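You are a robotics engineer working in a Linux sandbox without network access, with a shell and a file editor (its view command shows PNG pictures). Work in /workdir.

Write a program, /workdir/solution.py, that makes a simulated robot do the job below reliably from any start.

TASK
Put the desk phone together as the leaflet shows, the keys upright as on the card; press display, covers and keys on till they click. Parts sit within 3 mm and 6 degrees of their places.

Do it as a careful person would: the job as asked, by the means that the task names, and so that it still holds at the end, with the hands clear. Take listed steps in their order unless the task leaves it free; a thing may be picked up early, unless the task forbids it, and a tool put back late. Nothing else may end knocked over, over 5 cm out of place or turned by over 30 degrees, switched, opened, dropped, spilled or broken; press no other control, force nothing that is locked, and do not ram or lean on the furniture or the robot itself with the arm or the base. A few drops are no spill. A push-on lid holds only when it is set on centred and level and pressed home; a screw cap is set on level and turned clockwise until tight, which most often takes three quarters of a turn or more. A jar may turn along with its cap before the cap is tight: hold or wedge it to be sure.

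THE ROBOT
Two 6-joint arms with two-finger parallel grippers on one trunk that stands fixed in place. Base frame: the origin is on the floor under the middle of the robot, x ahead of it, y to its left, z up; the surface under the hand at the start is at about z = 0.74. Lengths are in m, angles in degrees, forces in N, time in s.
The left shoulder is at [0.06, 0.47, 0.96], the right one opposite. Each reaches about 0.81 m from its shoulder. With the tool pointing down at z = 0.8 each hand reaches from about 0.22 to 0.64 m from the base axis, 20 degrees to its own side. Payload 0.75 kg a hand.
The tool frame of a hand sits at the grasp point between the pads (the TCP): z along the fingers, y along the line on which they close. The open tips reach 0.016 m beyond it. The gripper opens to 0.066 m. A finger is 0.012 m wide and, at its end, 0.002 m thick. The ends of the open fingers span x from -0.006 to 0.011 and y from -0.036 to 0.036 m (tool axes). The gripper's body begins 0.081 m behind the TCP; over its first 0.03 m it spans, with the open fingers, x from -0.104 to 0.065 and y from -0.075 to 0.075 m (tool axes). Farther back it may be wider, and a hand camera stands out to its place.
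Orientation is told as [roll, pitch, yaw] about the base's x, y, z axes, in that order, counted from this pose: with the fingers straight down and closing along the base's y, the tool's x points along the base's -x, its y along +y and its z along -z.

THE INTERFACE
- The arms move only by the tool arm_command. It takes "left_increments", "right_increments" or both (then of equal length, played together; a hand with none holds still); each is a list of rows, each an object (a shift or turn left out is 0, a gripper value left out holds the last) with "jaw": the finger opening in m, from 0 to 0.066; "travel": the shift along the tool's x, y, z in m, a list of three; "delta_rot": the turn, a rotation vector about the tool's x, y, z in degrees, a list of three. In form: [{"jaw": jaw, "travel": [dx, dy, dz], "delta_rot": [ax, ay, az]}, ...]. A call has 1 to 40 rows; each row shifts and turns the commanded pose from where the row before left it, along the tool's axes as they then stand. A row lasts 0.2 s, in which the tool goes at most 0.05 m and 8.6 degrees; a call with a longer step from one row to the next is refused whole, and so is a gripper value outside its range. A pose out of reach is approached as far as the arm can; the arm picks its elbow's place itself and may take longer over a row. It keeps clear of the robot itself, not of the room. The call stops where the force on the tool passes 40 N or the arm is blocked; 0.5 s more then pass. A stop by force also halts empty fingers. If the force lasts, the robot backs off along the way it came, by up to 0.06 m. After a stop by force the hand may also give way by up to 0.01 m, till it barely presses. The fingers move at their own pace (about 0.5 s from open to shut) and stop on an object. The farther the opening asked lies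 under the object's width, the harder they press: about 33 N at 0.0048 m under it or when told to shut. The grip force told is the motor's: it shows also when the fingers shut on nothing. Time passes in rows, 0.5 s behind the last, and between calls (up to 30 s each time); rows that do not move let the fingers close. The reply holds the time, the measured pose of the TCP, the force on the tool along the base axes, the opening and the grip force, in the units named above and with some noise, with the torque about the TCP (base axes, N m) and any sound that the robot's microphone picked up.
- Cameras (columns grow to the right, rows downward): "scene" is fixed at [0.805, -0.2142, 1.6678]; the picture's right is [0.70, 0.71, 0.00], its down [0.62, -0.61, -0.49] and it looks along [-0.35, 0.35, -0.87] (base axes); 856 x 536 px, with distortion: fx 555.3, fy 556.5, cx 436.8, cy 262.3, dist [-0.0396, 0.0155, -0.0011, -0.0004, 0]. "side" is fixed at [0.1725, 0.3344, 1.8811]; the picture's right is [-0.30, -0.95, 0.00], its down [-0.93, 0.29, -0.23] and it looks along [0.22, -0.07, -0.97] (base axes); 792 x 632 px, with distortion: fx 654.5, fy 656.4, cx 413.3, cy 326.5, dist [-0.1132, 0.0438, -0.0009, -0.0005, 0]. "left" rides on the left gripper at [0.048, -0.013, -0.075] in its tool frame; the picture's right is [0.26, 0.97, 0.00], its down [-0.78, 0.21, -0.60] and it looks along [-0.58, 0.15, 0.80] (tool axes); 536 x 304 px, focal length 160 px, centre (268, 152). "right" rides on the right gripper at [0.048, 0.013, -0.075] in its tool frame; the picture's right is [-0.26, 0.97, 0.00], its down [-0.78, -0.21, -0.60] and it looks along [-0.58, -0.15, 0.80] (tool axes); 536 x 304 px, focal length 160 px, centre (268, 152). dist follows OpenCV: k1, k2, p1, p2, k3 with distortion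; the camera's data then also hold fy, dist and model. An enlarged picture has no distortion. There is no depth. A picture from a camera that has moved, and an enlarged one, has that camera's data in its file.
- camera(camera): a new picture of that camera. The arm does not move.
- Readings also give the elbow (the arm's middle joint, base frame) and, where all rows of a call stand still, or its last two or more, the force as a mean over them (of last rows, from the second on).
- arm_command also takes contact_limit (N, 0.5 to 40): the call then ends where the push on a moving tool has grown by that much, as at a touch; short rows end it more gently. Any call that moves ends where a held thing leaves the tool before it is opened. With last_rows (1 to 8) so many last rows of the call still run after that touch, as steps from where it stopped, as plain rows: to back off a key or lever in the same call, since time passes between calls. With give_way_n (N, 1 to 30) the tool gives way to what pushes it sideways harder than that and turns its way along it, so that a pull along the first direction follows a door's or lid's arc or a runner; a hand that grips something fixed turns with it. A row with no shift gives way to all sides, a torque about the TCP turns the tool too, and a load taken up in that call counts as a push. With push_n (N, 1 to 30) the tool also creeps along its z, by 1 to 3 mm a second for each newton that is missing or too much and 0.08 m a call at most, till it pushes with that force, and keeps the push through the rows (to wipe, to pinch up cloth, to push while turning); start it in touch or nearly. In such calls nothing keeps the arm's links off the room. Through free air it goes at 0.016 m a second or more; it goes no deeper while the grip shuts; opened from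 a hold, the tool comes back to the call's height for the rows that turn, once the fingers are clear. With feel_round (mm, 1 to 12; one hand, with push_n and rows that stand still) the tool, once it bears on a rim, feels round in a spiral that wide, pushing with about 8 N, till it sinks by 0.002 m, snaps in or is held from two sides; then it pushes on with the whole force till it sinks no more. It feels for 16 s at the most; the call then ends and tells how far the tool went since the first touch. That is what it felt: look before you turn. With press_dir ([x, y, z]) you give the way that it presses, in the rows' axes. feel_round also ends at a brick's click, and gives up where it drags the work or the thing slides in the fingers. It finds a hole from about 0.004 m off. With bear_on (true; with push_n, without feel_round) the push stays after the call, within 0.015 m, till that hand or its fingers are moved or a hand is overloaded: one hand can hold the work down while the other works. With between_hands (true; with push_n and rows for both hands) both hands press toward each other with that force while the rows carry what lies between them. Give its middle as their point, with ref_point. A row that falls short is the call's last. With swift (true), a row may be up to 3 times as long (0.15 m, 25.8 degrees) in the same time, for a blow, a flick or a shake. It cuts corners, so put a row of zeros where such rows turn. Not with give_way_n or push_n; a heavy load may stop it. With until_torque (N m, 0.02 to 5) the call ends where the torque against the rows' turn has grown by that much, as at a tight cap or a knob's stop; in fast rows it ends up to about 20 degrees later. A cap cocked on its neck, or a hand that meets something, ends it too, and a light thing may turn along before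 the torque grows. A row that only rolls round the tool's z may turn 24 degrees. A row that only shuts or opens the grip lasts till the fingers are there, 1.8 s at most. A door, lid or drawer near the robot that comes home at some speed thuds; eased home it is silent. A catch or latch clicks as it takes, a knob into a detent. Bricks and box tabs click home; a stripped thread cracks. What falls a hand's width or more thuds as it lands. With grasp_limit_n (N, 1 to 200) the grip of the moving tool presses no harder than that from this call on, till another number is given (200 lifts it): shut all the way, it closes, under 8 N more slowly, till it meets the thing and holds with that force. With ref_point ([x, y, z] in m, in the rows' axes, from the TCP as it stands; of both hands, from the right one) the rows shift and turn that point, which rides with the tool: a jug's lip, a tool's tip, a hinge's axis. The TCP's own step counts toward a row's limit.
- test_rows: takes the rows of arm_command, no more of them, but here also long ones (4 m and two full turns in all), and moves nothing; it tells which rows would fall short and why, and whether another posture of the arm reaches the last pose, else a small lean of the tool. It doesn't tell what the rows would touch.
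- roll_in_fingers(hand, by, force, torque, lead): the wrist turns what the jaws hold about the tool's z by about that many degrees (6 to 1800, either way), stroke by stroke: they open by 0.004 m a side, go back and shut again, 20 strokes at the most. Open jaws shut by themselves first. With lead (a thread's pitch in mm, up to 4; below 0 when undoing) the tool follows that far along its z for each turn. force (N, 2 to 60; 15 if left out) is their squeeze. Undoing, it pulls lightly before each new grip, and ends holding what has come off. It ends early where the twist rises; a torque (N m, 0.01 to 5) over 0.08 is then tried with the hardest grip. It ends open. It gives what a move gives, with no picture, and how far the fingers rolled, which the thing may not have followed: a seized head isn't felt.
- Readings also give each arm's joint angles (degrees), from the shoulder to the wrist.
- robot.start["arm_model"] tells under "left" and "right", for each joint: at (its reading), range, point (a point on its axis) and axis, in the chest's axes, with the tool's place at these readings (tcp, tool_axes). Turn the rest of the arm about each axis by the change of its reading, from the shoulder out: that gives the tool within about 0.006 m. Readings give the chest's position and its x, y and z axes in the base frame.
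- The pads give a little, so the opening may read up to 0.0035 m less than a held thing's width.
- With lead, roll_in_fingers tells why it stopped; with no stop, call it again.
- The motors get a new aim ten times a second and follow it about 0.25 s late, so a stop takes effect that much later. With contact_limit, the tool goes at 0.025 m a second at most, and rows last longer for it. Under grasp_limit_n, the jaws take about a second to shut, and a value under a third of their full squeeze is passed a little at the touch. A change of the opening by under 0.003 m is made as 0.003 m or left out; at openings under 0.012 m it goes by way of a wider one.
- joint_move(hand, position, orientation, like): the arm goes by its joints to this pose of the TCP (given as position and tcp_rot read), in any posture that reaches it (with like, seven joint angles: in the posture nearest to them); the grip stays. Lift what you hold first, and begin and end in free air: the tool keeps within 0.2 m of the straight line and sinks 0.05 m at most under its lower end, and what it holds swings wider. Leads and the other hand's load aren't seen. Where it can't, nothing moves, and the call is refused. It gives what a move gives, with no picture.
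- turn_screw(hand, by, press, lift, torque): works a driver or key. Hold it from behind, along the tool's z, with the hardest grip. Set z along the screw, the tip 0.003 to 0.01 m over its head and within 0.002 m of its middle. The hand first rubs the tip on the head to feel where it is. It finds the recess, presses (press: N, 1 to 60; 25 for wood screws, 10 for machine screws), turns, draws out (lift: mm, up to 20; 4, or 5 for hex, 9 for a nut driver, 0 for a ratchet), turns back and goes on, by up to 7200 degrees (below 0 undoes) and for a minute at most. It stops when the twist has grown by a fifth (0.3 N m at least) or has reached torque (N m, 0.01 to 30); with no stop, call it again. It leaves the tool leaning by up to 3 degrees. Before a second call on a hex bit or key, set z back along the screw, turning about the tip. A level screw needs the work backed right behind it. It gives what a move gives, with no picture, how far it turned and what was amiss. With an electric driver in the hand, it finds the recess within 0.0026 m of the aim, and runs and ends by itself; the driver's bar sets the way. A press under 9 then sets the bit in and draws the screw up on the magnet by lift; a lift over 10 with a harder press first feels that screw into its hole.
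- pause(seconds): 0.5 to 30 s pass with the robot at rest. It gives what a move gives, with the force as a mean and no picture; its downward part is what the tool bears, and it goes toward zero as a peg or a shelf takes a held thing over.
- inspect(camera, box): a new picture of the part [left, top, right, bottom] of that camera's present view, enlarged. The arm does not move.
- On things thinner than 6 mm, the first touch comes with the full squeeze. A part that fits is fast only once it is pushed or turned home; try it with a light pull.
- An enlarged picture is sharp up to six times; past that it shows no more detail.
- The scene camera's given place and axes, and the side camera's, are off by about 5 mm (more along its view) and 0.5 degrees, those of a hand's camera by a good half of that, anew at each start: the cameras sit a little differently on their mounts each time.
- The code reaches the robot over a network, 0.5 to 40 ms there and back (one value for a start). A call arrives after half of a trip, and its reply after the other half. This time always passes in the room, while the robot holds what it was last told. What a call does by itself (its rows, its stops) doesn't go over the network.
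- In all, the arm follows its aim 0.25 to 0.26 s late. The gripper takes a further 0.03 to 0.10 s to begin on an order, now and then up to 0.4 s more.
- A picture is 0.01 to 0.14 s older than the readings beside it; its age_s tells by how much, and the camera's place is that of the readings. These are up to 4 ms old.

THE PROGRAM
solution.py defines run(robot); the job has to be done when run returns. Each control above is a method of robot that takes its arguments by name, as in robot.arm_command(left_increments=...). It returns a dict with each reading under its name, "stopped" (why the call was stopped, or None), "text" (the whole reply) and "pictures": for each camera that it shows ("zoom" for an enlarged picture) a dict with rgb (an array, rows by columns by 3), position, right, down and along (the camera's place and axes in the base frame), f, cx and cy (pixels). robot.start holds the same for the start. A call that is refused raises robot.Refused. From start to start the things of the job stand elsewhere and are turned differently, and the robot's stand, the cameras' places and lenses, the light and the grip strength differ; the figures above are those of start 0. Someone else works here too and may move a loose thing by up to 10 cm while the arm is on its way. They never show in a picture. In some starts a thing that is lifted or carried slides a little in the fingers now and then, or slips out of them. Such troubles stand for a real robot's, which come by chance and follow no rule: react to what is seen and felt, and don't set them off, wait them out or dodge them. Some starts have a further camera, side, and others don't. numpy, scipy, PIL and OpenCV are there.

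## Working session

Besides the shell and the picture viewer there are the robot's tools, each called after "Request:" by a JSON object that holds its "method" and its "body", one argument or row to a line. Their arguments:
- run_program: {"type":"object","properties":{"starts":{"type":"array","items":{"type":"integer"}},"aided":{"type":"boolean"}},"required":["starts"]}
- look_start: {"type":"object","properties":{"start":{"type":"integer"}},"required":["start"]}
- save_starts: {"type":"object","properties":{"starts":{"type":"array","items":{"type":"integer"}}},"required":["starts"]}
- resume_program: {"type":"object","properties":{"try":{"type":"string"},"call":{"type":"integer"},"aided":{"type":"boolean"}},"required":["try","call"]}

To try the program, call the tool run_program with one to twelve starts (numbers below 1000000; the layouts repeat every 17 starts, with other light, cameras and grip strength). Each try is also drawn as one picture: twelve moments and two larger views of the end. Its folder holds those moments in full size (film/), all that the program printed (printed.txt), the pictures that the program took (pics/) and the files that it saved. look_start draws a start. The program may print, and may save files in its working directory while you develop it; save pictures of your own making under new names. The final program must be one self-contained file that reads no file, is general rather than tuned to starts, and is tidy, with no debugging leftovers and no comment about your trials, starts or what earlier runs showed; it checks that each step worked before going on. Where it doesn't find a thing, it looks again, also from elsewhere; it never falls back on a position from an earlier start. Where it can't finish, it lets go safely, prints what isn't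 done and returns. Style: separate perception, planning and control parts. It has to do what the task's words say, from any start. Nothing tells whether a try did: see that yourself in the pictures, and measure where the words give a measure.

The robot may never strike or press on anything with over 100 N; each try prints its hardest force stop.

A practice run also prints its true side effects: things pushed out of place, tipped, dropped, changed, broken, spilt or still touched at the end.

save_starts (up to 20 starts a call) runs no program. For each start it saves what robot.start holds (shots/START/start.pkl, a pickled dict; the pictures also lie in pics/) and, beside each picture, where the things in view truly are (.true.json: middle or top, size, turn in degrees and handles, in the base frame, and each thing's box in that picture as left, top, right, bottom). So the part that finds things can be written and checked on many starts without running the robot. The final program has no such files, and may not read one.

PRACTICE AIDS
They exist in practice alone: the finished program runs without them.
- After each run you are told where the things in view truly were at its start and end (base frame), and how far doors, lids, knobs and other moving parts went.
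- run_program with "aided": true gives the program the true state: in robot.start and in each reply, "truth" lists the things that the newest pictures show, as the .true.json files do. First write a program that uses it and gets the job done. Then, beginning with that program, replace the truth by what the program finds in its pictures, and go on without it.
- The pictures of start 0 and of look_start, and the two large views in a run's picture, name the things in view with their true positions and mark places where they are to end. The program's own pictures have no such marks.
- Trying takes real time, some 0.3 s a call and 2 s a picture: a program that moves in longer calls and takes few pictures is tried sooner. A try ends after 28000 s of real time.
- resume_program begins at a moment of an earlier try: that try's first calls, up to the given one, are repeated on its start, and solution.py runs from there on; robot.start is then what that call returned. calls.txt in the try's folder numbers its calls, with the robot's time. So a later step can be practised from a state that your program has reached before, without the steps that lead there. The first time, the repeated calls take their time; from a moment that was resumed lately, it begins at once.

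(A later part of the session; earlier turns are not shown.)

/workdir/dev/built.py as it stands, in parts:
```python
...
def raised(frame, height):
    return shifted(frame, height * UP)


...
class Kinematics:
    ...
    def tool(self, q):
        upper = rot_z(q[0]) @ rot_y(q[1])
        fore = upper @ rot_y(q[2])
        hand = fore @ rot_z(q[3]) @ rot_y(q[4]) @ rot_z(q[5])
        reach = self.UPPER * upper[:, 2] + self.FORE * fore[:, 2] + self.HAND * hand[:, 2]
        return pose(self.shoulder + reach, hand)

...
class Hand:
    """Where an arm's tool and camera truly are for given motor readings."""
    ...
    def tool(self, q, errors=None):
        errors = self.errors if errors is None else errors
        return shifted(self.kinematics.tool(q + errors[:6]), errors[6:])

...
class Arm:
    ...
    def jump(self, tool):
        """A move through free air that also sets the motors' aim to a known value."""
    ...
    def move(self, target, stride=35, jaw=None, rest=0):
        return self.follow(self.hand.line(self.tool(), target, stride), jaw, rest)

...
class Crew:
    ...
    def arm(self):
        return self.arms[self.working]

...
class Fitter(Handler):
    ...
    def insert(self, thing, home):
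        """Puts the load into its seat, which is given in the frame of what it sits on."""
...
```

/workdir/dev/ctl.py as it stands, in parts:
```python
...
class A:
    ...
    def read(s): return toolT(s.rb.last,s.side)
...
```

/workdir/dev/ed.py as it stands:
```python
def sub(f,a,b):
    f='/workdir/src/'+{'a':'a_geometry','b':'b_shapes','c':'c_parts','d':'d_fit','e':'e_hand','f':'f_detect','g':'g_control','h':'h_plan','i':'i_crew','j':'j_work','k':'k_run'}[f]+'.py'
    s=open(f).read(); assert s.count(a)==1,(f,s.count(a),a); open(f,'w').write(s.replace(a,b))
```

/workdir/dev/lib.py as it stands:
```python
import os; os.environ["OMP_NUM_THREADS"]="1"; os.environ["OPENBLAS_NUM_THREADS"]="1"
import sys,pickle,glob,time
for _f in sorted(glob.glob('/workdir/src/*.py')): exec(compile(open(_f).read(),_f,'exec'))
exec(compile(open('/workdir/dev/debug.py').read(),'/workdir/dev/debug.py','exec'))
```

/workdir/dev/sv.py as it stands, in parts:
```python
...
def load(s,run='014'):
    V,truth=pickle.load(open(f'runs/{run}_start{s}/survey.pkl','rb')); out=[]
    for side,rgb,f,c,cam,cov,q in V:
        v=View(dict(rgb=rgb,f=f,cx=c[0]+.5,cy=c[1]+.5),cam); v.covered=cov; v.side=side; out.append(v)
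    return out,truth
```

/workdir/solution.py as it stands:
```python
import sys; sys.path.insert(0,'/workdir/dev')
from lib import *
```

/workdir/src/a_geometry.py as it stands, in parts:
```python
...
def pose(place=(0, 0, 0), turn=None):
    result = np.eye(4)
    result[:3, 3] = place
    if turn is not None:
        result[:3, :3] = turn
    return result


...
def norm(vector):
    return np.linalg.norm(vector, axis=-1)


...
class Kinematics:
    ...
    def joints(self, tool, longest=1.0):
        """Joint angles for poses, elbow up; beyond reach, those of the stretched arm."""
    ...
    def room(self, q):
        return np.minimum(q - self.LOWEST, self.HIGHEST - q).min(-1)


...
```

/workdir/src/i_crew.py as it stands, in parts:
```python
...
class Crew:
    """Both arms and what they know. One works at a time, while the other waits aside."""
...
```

```bash
cd /workdir; python3 - <<'EOF'
import pickle,glob,numpy as np,os
np.set_printoptions(precision=2,suppress=True,linewidth=200)
fs=sorted(glob.glob('runs/049_start83/ck/*.ck'),key=os.path.getmtime)
for f in fs:
    d=pickle.load(open(f,'rb')); l=d['arms']['right']['learnt_lag']*180/np.pi
    if d['n']>400 or 'survey' in f: print(os.path.basename(f)[:-3].ljust(10),d['n'],l[0],l[1])
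EOF
grep -n "PLAN.*right\|TROUBLE" runs/049_start83/log.txt | cut -c1-110 | head -12
```

```text
survey     112 [-0.07 -0.19  0.49  0.08 -0.11 -0.12] [-0.1  -0.35  0.16 -0.03  0.04 -0.01]
key_1      408 [-0.21 -0.17  0.43  0.08 -0.   -0.25] [-0.12 -0.16  0.08 -0.08  0.01 -0.08]
key_2      469 [-0.21 -0.17  0.43  0.08 -0.   -0.25] [-0.12 -0.16  0.08 -0.08  0.01 -0.08]
key_3      527 [-0.35 -0.4   0.43  0.08  0.11 -0.43] [-0.08 -0.53  0.09 -0.08  0.17 -0.12]
key_4      566 [-0.35 -0.4   0.43  0.08  0.11 -0.43] [-0.08 -0.53  0.09 -0.08  0.17 -0.12]
key_5      632 [-0.41 -0.99  0.43  0.15 -0.24 -0.59] [ 0.02 -1.15  0.17 -0.16 -0.04 -0.11]
key_6      695 [-0.47 -1.15  0.43 -0.06 -0.56 -0.57] [ 0.15 -1.36  0.49 -0.1  -0.08 -0.26]
key_7      765 [-0.46 -1.5   0.43 -0.15 -0.49 -0.5 ] [ 0.24 -1.5   0.61 -0.38 -0.29 -0.2 ]
key_8      832 [-0.49 -1.5   0.43 -0.09 -0.38 -0.32] [ 0.23 -1.5   0.57 -0.54 -0.02 -0.27]
key_9      873 [-0.49 -1.5   0.43 -0.09 -0.38 -0.32] [ 0.23 -1.5   0.57 -0.54 -0.02 -0.27]
trouble0   907 [-0.49 -1.5   0.43 -0.09 -0.3  -0.31] [ 0.24 -1.5   0.57 -0.44 -0.48 -0.27]
trouble1   942 [-0.49 -1.5   0.43 -0.09 -0.53 -0.31] [ 0.29 -1.5   1.47 -0.44 -0.64 -0.22]
trouble2   980 [-0.49 -1.5   0.43 -0.52 -0.39 -0.06] [ 0.27 -1.5   1.31 -0.44 -0.37 -0.14]
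trouble3   1014 [-0.49 -1.5   0.43 -0.58 -0.63 -0.06] [ 0.31 -1.5   1.5  -0.44 -0.52 -0.04]
key_p      1082 [-0.42 -1.5   0.43 -0.43 -0.88 -0.21] [ 0.3  -1.5   1.23 -0.61 -0.58 -0.06]
key_s      1137 [-0.52 -1.5   0.43 -0.45 -0.83 -0.  ] [ 0.36 -1.5   1.23 -0.88 -0.44 -0.2 ]
key_0      1240 [-0.65 -1.5   0.7  -0.45 -0.51 -0.18] [ 0.44 -1.5   0.96 -0.65 -0.17  0.02]
handset    1316 [-0.76 -1.5   0.97 -0.28 -0.58 -0.1 ] [ 0.32 -1.5   0.86  0.1  -0.16 -0.16]
110:197 PLAN plunger right [306. -59.] cost 18.8 w9 lean 0 at [ 427. -155.] yaw -69
323:469 PLAN key 3 right [303.   1.] cost 15.1 w16 lean 0 at [ 361. -120.] yaw 113
393:566 PLAN key 5 right [309.   1.] cost 15.8 w19 lean 10 at [ 518. -165.] yaw 175
438:632 PLAN key 6 right [309.  61.] cost 17.3 w19 lean -20 at [ 562. -134.] yaw 24
478:695 PLAN key 7 right [309.   1.] cost 16.4 w19 lean 10 at [488. -59.] yaw -118
520:765 PLAN key 8 right [309.   1.] cost 15.6 w19 lean -10 at [ 478. -176.] yaw 14
591:873 PLAN key * right [309.  61.] cost 17.3 w19 lean -20 at [531. -84.] yaw 46
601:907 TROUBLE the fingers keep sinking too deep 
603:907 PLAN key * right [309.  61.] cost 17.3 w19 lean -20 at [531. -83.] yaw 46
613:942 TROUBLE the fingers keep sinking too deep 
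615:942 PLAN key 0 right [309.   1.] cost 15.2 w19 lean 10 at [ 468. -121.] yaw 175
625:980 TROUBLE the fingers keep sinking too deep 
```

```bash
cd /workdir; cat > dev/dr2.py <<'EOF'
from lib import *
np.set_printoptions(precision=2)
run,side=sys.argv[1],sys.argv[2]
kin=Hand(side).kinematics
f=open(f'runs/{run}/calls.pkl','rb'); T=None; last=0; rowsum=0
while True:
    try: n,name,k,out=pickle.load(f)
    except EOFError: break
    if name=='joint_move' and k['hand']==side:
        T=pose(np.array(k['position'])*1000,Rotation.from_euler('xyz',k['orientation'],degrees=True).as_matrix()@FINGERS_DOWN); print(n,'jump'); rowsum=0
    if name=='arm_command' and side+'_increments' in k:
        rows=k[side+'_increments']; minroom=9; 
        for row in rows:
            T=T@pose(np.array(row['travel'])*1000,rot(np.array(row.get('delta_rot',(0,0,0)))*DEG)); q=kin.joints(T); minroom=min(minroom,kin.room(q))
        rowsum+=len(rows)
        M=pose(np.array(out[side+'_position'])*1000,Rotation.from_euler('xyz',out[side+'_tcp_rot'],degrees=True).as_matrix()@FINGERS_DOWN)
        extra=[l for l in out['text'].splitlines() if not any(l.startswith(p) for p in ('left','right','chest','time'))]
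        if len(rows)>9 and n>int(sys.argv[3]) and n<int(sys.argv[4]): print(n,len(rows),rowsum,M[:3,3].round(),'d',(M-T)[:3,3].round(1),'q',(kin.joints(M)-kin.joints(T))/DEG,'room %.0f'%(minroom/DEG),extra[:1] if 'ran' not in str(extra[:1]) else '')
EOF
python3 dev/dr2.py 049_start83 right 190 880 | cut -c1-190
```

```text
1 jump
201 11 215 [ 424. -160.  820.] d [-4.9 -3.7 -5.3] q [ 0.07  0.23  0.74 -0.07  0.32  0.14] room 35 []
211 17 248 [307. -61. 797.] d [ 0.2 -0.4 -2.2] q [-0.06  0.39 -0.25  0.06  0.19  0.09] room 33 []
218 13 274 [ 250. -400.  999.] d [ 0.9  3.2 -4.2] q [ 0.86  1.15  0.03 -0.09 -0.36  1.11] room 40 []
473 19 293 [ 358. -119.  803.] d [ 0.7 -1.6 -4.2] q [-0.09  0.62 -0.19 -0.27  0.1   0.43] room 37 []
483 35 342 [303.  -6. 782.] d [ 1.9 -2.1 -5.3] q [-0.22  0.8  -0.43 -0.23  0.31  0.1 ] room 24 []
490 17 372 [ 250. -400.  998.] d [ 1.3  3.3 -5.2] q [ 1.04  1.42  0.04 -0.29 -0.43  1.55] room 26 []
568 27 399 [ 509. -168.  800.] d [ -1.7  -5.  -12.1] q [-0.3   1.22  0.1  -0.03  0.11  0.54] room 27 []
579 40 454 [310.  -7. 818.] d [  0.3  -6.4 -31.2] q [-0.4   3.71 -0.59  0.07  0.22 -0.15] room 28 []
587 17 487 [ 251. -402. 1000.] d [ 2.1  2.9 -6.3] q [ 0.73  1.8  -0.   -0.16 -0.46  1.45] room 31 []
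636 15 502 [ 560. -137.  804.] d [ -1.4  -6.6 -16.4] q [-0.4   1.63 -0.22 -0.09  0.56  0.72] room 24 []
649 15 537 [312.  64. 789.] d [  5.2  -2.9 -11.3] q [-0.64  1.65 -1.13  0.36  0.67 -0.07] room 25 []
656 18 570 [ 250. -402.  998.] d [ 2.1  2.9 -6.4] q [ 0.8   2.04 -0.14 -0.24 -0.26  1.26] room 30 []
699 19 589 [483. -66. 801.] d [ -0.8  -7.3 -18.5] q [-0.58  1.93 -0.28  0.34  0.6  -0.22] room 18 []
717 12 635 [307.  -6. 780.] d [  1.7  -2.9 -12.7] q [-0.55  1.83 -0.85  0.76  0.51 -0.23] room 18 []
724 17 665 [ 250. -404.  995.] d [ 2.4  2.6 -8.4] q [ 0.46  2.61 -0.14 -0.   -0.2   1.07] room 32 []
769 14 679 [ 474. -178.  799.] d [ -4.2  -6.2 -19.4] q [-0.4   2.24 -0.2   0.49  0.66  0.14] room 35 []
778 18 709 [306.   2. 780.] d [  0.8  -3.4 -15.8] q [-0.5   2.21 -0.98  0.82  0.64 -0.3 ] room 28 []
785 17 738 [ 251. -403.  993.] d [  3.9   3.7 -10.8] q [ 0.72  3.08  0.   -0.1  -0.81  0.98] room 33 []
875 15 753 [526. -86. 794.] d [ -2.1  -6.9 -27.4] q [-0.39  2.95 -0.77 -0.01  0.72  0.43] room 23 []
```

```bash
cd /workdir; cat > dev/dr3.py <<'EOF'
from lib import *
np.set_printoptions(precision=2)
side=sys.argv[1]
kin=Hand(side).kinematics
for run in sorted(glob.glob(sys.argv[2])):
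    f=open(f'{run}/calls.pkl','rb'); T=None; res=[]
    while True:
        try: n,name,k,out=pickle.load(f)
        except EOFError: break
        if name=='joint_move' and k['hand']==side:
            T=pose(np.array(k['position'])*1000,Rotation.from_euler('xyz',k['orientation'],degrees=True).as_matrix()@FINGERS_DOWN); res.append('J')
        if name=='arm_command' and side+'_increments' in k:
            rows=k[side+'_increments']
            for row in rows: T=T@pose(np.array(row['travel'])*1000,rot(np.array(row.get('delta_rot',(0,0,0)))*DEG))
            M=pose(np.array(out[side+'_position'])*1000,Rotation.from_euler('xyz',out[side+'_tcp_rot'],degrees=True).as_matrix()@FINGERS_DOWN)
            if norm((M-Crew.PARKS[side])[:3,3])<25 and len(rows)>5: res.append('%.1f'%((kin.joints(M)-kin.joints(T))[1]/DEG))
    print(run[5:],' '.join(res).replace('J J','J').replace('J J','J').replace('J J','J'))
EOF
python3 dev/dr3.py right 'runs/04[89]_*'; python3 dev/dr3.py left 'runs/049_*'
```

```text
048_start60 J 1.3 1.0 0.5 1.0 0.7 1.3 1.3 0.9 1.4
048_start61 J 1.0 1.1 0.9 0.8 1.0 0.3 0.6 0.6 J 1.3
048_start62 J 1.7 1.3 1.4 1.2 1.3 1.7 2.1 2.7 3.1 3.3
048_start63 J 1.1 1.2 1.2 1.4 1.4
048_start64 J 1.3 1.3 1.5
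048_start65 J 1.4 1.3 1.4 1.3 1.4
048_start66 J 1.0 1.4 1.5 1.5 1.7 1.8 2.2 2.0 2.6 2.5 2.8 3.1
048_start67 J 1.0 1.4 1.4 1.8
048_start68 J 1.3 1.3 1.2 1.7
048_start69 J 1.2 1.3 1.3 1.3
048_start70 J 1.3 1.2 1.2 1.3 1.4 1.6 1.4 1.5
048_start71 J 1.4 1.0 0.9 0.8 1.2
049_start72 J 1.2 1.2 1.3 1.6 1.4 1.4
049_start73 J 1.2 1.4 1.5 1.4 1.6 1.7 2.2
049_start74 J 1.0 0.9 1.2 1.2 0.9 1.2 1.1 1.4 1.8 2.1 2.2
049_start75 J 1.0 1.5 1.4 1.7 1.3 1.6 1.7 J 1.2 1.2 1.0 1.4
049_start76 J 1.3 1.5 1.8 1.8 1.1 1.4 1.7 1.3 1.7
049_start77 J 1.2 1.4 0.9 1.0 1.8 2.2 2.4 3.0 2.9
049_start78 J 1.1 1.0 0.9 J 1.2 1.4 1.5 J 1.4 1.7 1.7 1.8 J 1.2
049_start79 J 1.1 1.2 1.2 1.1 1.3 1.9 1.8 1.9 2.0 1.9
049_start80 J 1.2 1.2 0.7 0.7 1.1 1.4 1.5 J 1.0
049_start81 J 1.1 1.2 1.2
049_start82 J 1.0 1.1 0.7 0.6 0.8
049_start83 J 1.1 1.2 1.1 1.4 1.8 2.0 2.6 3.1 3.5 3.8 3.8 3.7
049_start72 J 1.3 1.7 J 1.6 J 1.3 1.4 1.7 1.6
049_start73 J 1.6 1.2 J 1.6 J 1.5 1.2 J 1.5 J 1.3 1.5
049_start74 J 1.7 1.5 J 1.4 2.1 2.0 1.9 2.0 1.5 J 1.2 J 1.3 1.5 1.2
049_start75 J 1.4 1.3 1.0 J 1.0 1.3 J 1.1 J 1.3 1.4 1.9 1.5 1.7 J 1.4
049_start76 J 1.7 1.4 1.5 1.6 1.2 J 1.3 1.7 J 1.6 J 1.7 1.5
049_start77 J 1.6 1.8 1.8 2.4 J 1.3 J 0.9 J 1.6 J 1.2 1.0 J 1.6
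049_start78 J 1.6 1.5 1.5 1.2 1.3 1.6 J 1.5 J 1.6 J 1.6 1.1 1.5 1.7 J 1.5
049_start79 J 1.6 1.3 J 1.6 J 1.5 1.6 J 1.3 J 1.2 1.9 J 1.6 1.6 1.8
049_start80 J 1.5 1.4 1.1 J 1.5 1.4 J 1.5 1.8 J 1.4 2.0
049_start81 J 1.4 1.3 J J 1.5 1.5
049_start82 J 1.7 1.4 J 1.6 J 1.7 J 1.3 1.5
049_start83 J 1.5 1.2 J 1.2 J 1.4 J 1.5 J 1.6 J 1.5 J 1.0 J 1.4 J 1.4 1.3 J 1.4 1.4
```

```bash
cd /workdir; grep -l REFUSED runs/0[3-4]*/log.txt; python3 - <<'EOF'
import glob,numpy as np
d=[]
for f in glob.glob('runs/0[34]*/calls.txt'):
    L=[l.split() for l in open(f).read().splitlines()]
    for a,b in zip(L[2:],L[3:]):
        if b[-1]=='joint_move':
            try: d.append(float(b[1])-float(a[1]))
            except: pass
print(len(d),np.percentile(d,[0,50,90,99,100]))
EOF
f=runs/049_start78/log.txt; a=$(grep -n "PLAN keypad" $f | head -1| cut -d: -f1); b=$(grep -n "checkpoint keypad" $f | cut -d: -f1); sed -n "$a,${b}p" $f | grep -v "group\|play\|  read\|  down\|held keyp\|phone 0\|reverse\|near\|can seat\|stopped in" | cut -c1-140 | head -60;  f=runs/049_start82/log.txt; a=$(grep -n "PLAN speaker" $f | head -1| cut -d: -f1); b=$(grep -n "checkpoint speaker" $f | cut -d: -f1); sed -n "$a,${b}p" $f | grep -v "group\|play\|  read\|phone 0\|reverse\|near\|can seat\|stopped in" | cut -c1-140 | head -24
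```

```text
392 [0.7 0.8 0.8 0.8 0.9]
319 PLAN keypad cover left [405. 337.] cost 18.8 w20.6 lean 0 at [592. 370.] yaw 4
321 lying keypad cover 0.85 [0.2 -0.4 -0.3|-0.1 0.2 -0.1]
323 lying keypad cover 0.85 [0.2 -0.1 -0.6|0.0 0.1 0.0]
328 grip keypad cover open 38.6 [ 0.9  0.6 -0.3] [-0.2  0.1  0.3] gap 19.7
333 set down left 2.1 [-0.4 -0.4 0.1|-0.1 0.1 0.1]
336 PLAN keypad cover left home cost 9.1 w48 lean 20 at [404. 337.] yaw -120
338 lying keypad cover 0.86 [0.2 -0.6 -0.4|-0.3 -0.3 -0.1]
340 lying keypad cover 0.85 [0.3 -0.0 0.1|-0.1 -0.1 0.1]
344 grip keypad cover open 66 [ 0.1  0.6 -0.7] [-0.1 -0.1 -0.2] gap 47.3
357   lined up [-0.3 0.3 8.6|0.1 -0.0 -0.2]
362   sunk [2.3 1.9 3.0|0.1 -0.2 0.5] height 3.0 TRUE [29.  1.] yaw 1 tilt 1 z [21. 36.]
368 SEAT keypad cover 0.79 [2.9 2.6 6.1|1.6 -0.5 -0.1] TRUE [31.9  2.7] yaw 0 tilt 1 z [24. 39.]
368 TROUBLE the keypad cover is not in its seat 
368 == checkpoint trouble0 t=464
378 RUM wide keypad cover [455.  42.] 45 4 views: 0.79 ev 563 at [459.7  40.3 773.3] up [-0.  0. 10.] 450309 | TRUE (([459.,  44., 772.]), 1
388 RUM close None keypad cover [455.  42.] 45 4 views: 0.78 ev 536 at [459.6  40.5 774.3] up [ 0.  0. 10.] [(0.78), (0.43), (0.21), (0.18)]
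388 PLAN keypad cover right home cost 10.0 w48 lean 20 at [460.  41.] yaw 177
391 lying keypad cover 0.85 [-1.1 1.1 -1.1|0.3 -0.4 0.0]
393 lying keypad cover 0.84 [-0.6 0.2 0.2|0.1 0.0 -0.2]
396 grip keypad cover open 54 [0.6 0.6 1.1] [-0.1  0.   0. ] gap 47.3
399   LIFT [0.4 4.6 23.9|0.7 -0.7 -0.3] [((0.61), '[2.9 1.4 25.5|1.0 -1.1 -0.2]'), ((0.38), '[-1.5 6.7 -0.3|1.1 0.2 -0.2]')]
410   lined up [-1.3 0.3 12.7|0.2 0.3 0.1]
414   sunk [-2.5 1.1 11.7|0.5 0.7 0.0] height 11.7 TRUE [27.   1.4] yaw 0 tilt 1 z [30. 45.]
414   feel
417   sunk [-6.1 1.5 4.6|0.6 3.1 0.5] height 6.7 TRUE [29.   0.5] yaw 1 tilt 3 z [19. 41.]
420   LIFT [-11.0 5.0 29.8|0.8 4.4 0.2] [((0.53), '[-5.2 3.4 30.7|0.4 4.7 -0.1]'), ((0.31), '[-2.7 3.2 5.1|5.4 4.7 0.1]')]
422   LIFT [-10.3 3.7 37.0|0.5 4.3 0.4] [((0.54), '[-5.3 1.9 38.8|0.7 4.6 -0.2]'), ((0.25), '[-1.6 2.8 1.6|-0.9 2.6 -1.0]')]
432   lined up [0.6 -0.9 4.7|-0.1 -0.0 -0.0]
436   sunk [-1.2 0.9 0.8|0.4 0.3 0.1] height 0.8 TRUE [29.  1.] yaw 0 tilt 0 z [20. 34.]
442 SEAT keypad cover 0.82 [-0.2 -1.0 2.1|0.4 -0.3 -0.5] TRUE [29.  1.] yaw 0 tilt 0 z [20. 33.]
450   fingertips left [-1.2 -0.2 0.2|-0.0 -0.2 -0.0]
455   ! heard: snap
455   pushes 5 [ 6.6 -6.1 19. ] True
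457 == checkpoint keypad cover t=642
140 PLAN speaker left home cost 6.4 w38 lean 0 at [376.  35.] yaw 150
142 lying speaker 0.74 [-0.9 0.7 0.7|-0.0 0.1 -0.0]
144 lying speaker 0.75 [0.1 -0.3 0.3|0.0 0.2 -0.0]
149 grip speaker open 56 [ 0.3 -0.8  0.4] [ 0.1 -0.1  0. ] gap 36.2
152 held speaker 0.78 [0.3 0.0 0.4|0.1 -0.3 0.0]
155 held speaker 0.82 [-0.0 0.0 -0.0|0.1 -0.1 0.0]
158   lined up [0.1 0.4 5.0|0.1 -0.0 -0.2]
159     down [0.3 0.6 3.3|0.1 0.2 -0.5]
162 held speaker 0.77 [0.3 0.1 0.4|0.6 -0.1 0.0]
162   sunk [0.2 0.4 2.4|0.5 -0.2 0.3] height 2.4 TRUE [-75.5 -27.7] yaw -38 tilt 1 z [ 8. 26.]
162   feel
165 held speaker 0.76 [-0.0 -0.1 0.7|-0.7 -0.3 -0.0]
165   sunk [-11.0 7.0 0.7|1.3 0.1 0.1] height 0.8 TRUE [-76.2 -28.4] yaw -35 tilt 0 z [ 7. 25.]
166 held speaker 0.81 [-0.0 -0.0 0.1|-0.2 -0.3 -0.0]
172 SEAT speaker 0.5 [-2.1 -0.8 -0.9|0.5 -0.4 -0.0] TRUE [-73.9 -15.5] yaw -34 tilt 0 z [11. 28.]
172 SEAT speaker 0.8 [-5.0 12.1 4.9|0.5 -0.2 -0.0] TRUE [-73.9 -15.5] yaw -34 tilt 0 z [11. 28.]
172 TROUBLE the speaker is not in its seat 
172 == checkpoint trouble0 t=238
182 RUM wide speaker [484. 333.] 45 4 views: 0.79 ev 198 at [497.2 330.1 758.7] up [ 0.  0. 10.] 315435 | TRUE (([494., 328., 759.]), 0, ([1
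191 RUM close None speaker [484. 333.] 45 4 views: 0.75 ev 178 at [497.4 330.  759. ] up [-0. -0. 10.] [(0.76), (0.76), (0.76), (0.76), (0.7
191 PLAN speaker left home cost 7.5 w38 lean 0 at [497. 330.] yaw 110
194 lying speaker 0.78 [-0.7 1.0 1.0|-0.6 0.4 0.0]
196 lying speaker 0.77 [0.1 0.2 0.1|-0.0 0.2 -0.0]
201 grip speaker open 44 [ 0.8 -0.4 -0.5] [-0.1 -0.1  0.1] gap 36.2
```

```bash
cd /workdir; cat > /tmp/e.py <<'EOF'
import sys; sys.path.insert(0,'/workdir/dev')
from ed import sub
sub('j','''        self.crew.load = None
        arm.move(raised(arm.tool(), 35), 15)
''','''        self.crew.load = None
        arm.move(raised(arm.tool(), 35), 15)
        arm.jump(raised(arm.tool(), 10))  # keeps the motors' aim from drifting off the sum of the rows
''')
EOF
python3 /tmp/e.py; python3 dev/build.py; cp dev/built.py solution.py; cp -r src dev/src_bak7; cp solution.py dev/built_v1.py; grep -n "note(\|shown(\|#D\|checkpoint\|Rec(" solution.py
```

```text
undefined set()
unused defs []
unused in edges_from {'eye'}
unused in hides {'eye'}
lines 2593 longest 120
```

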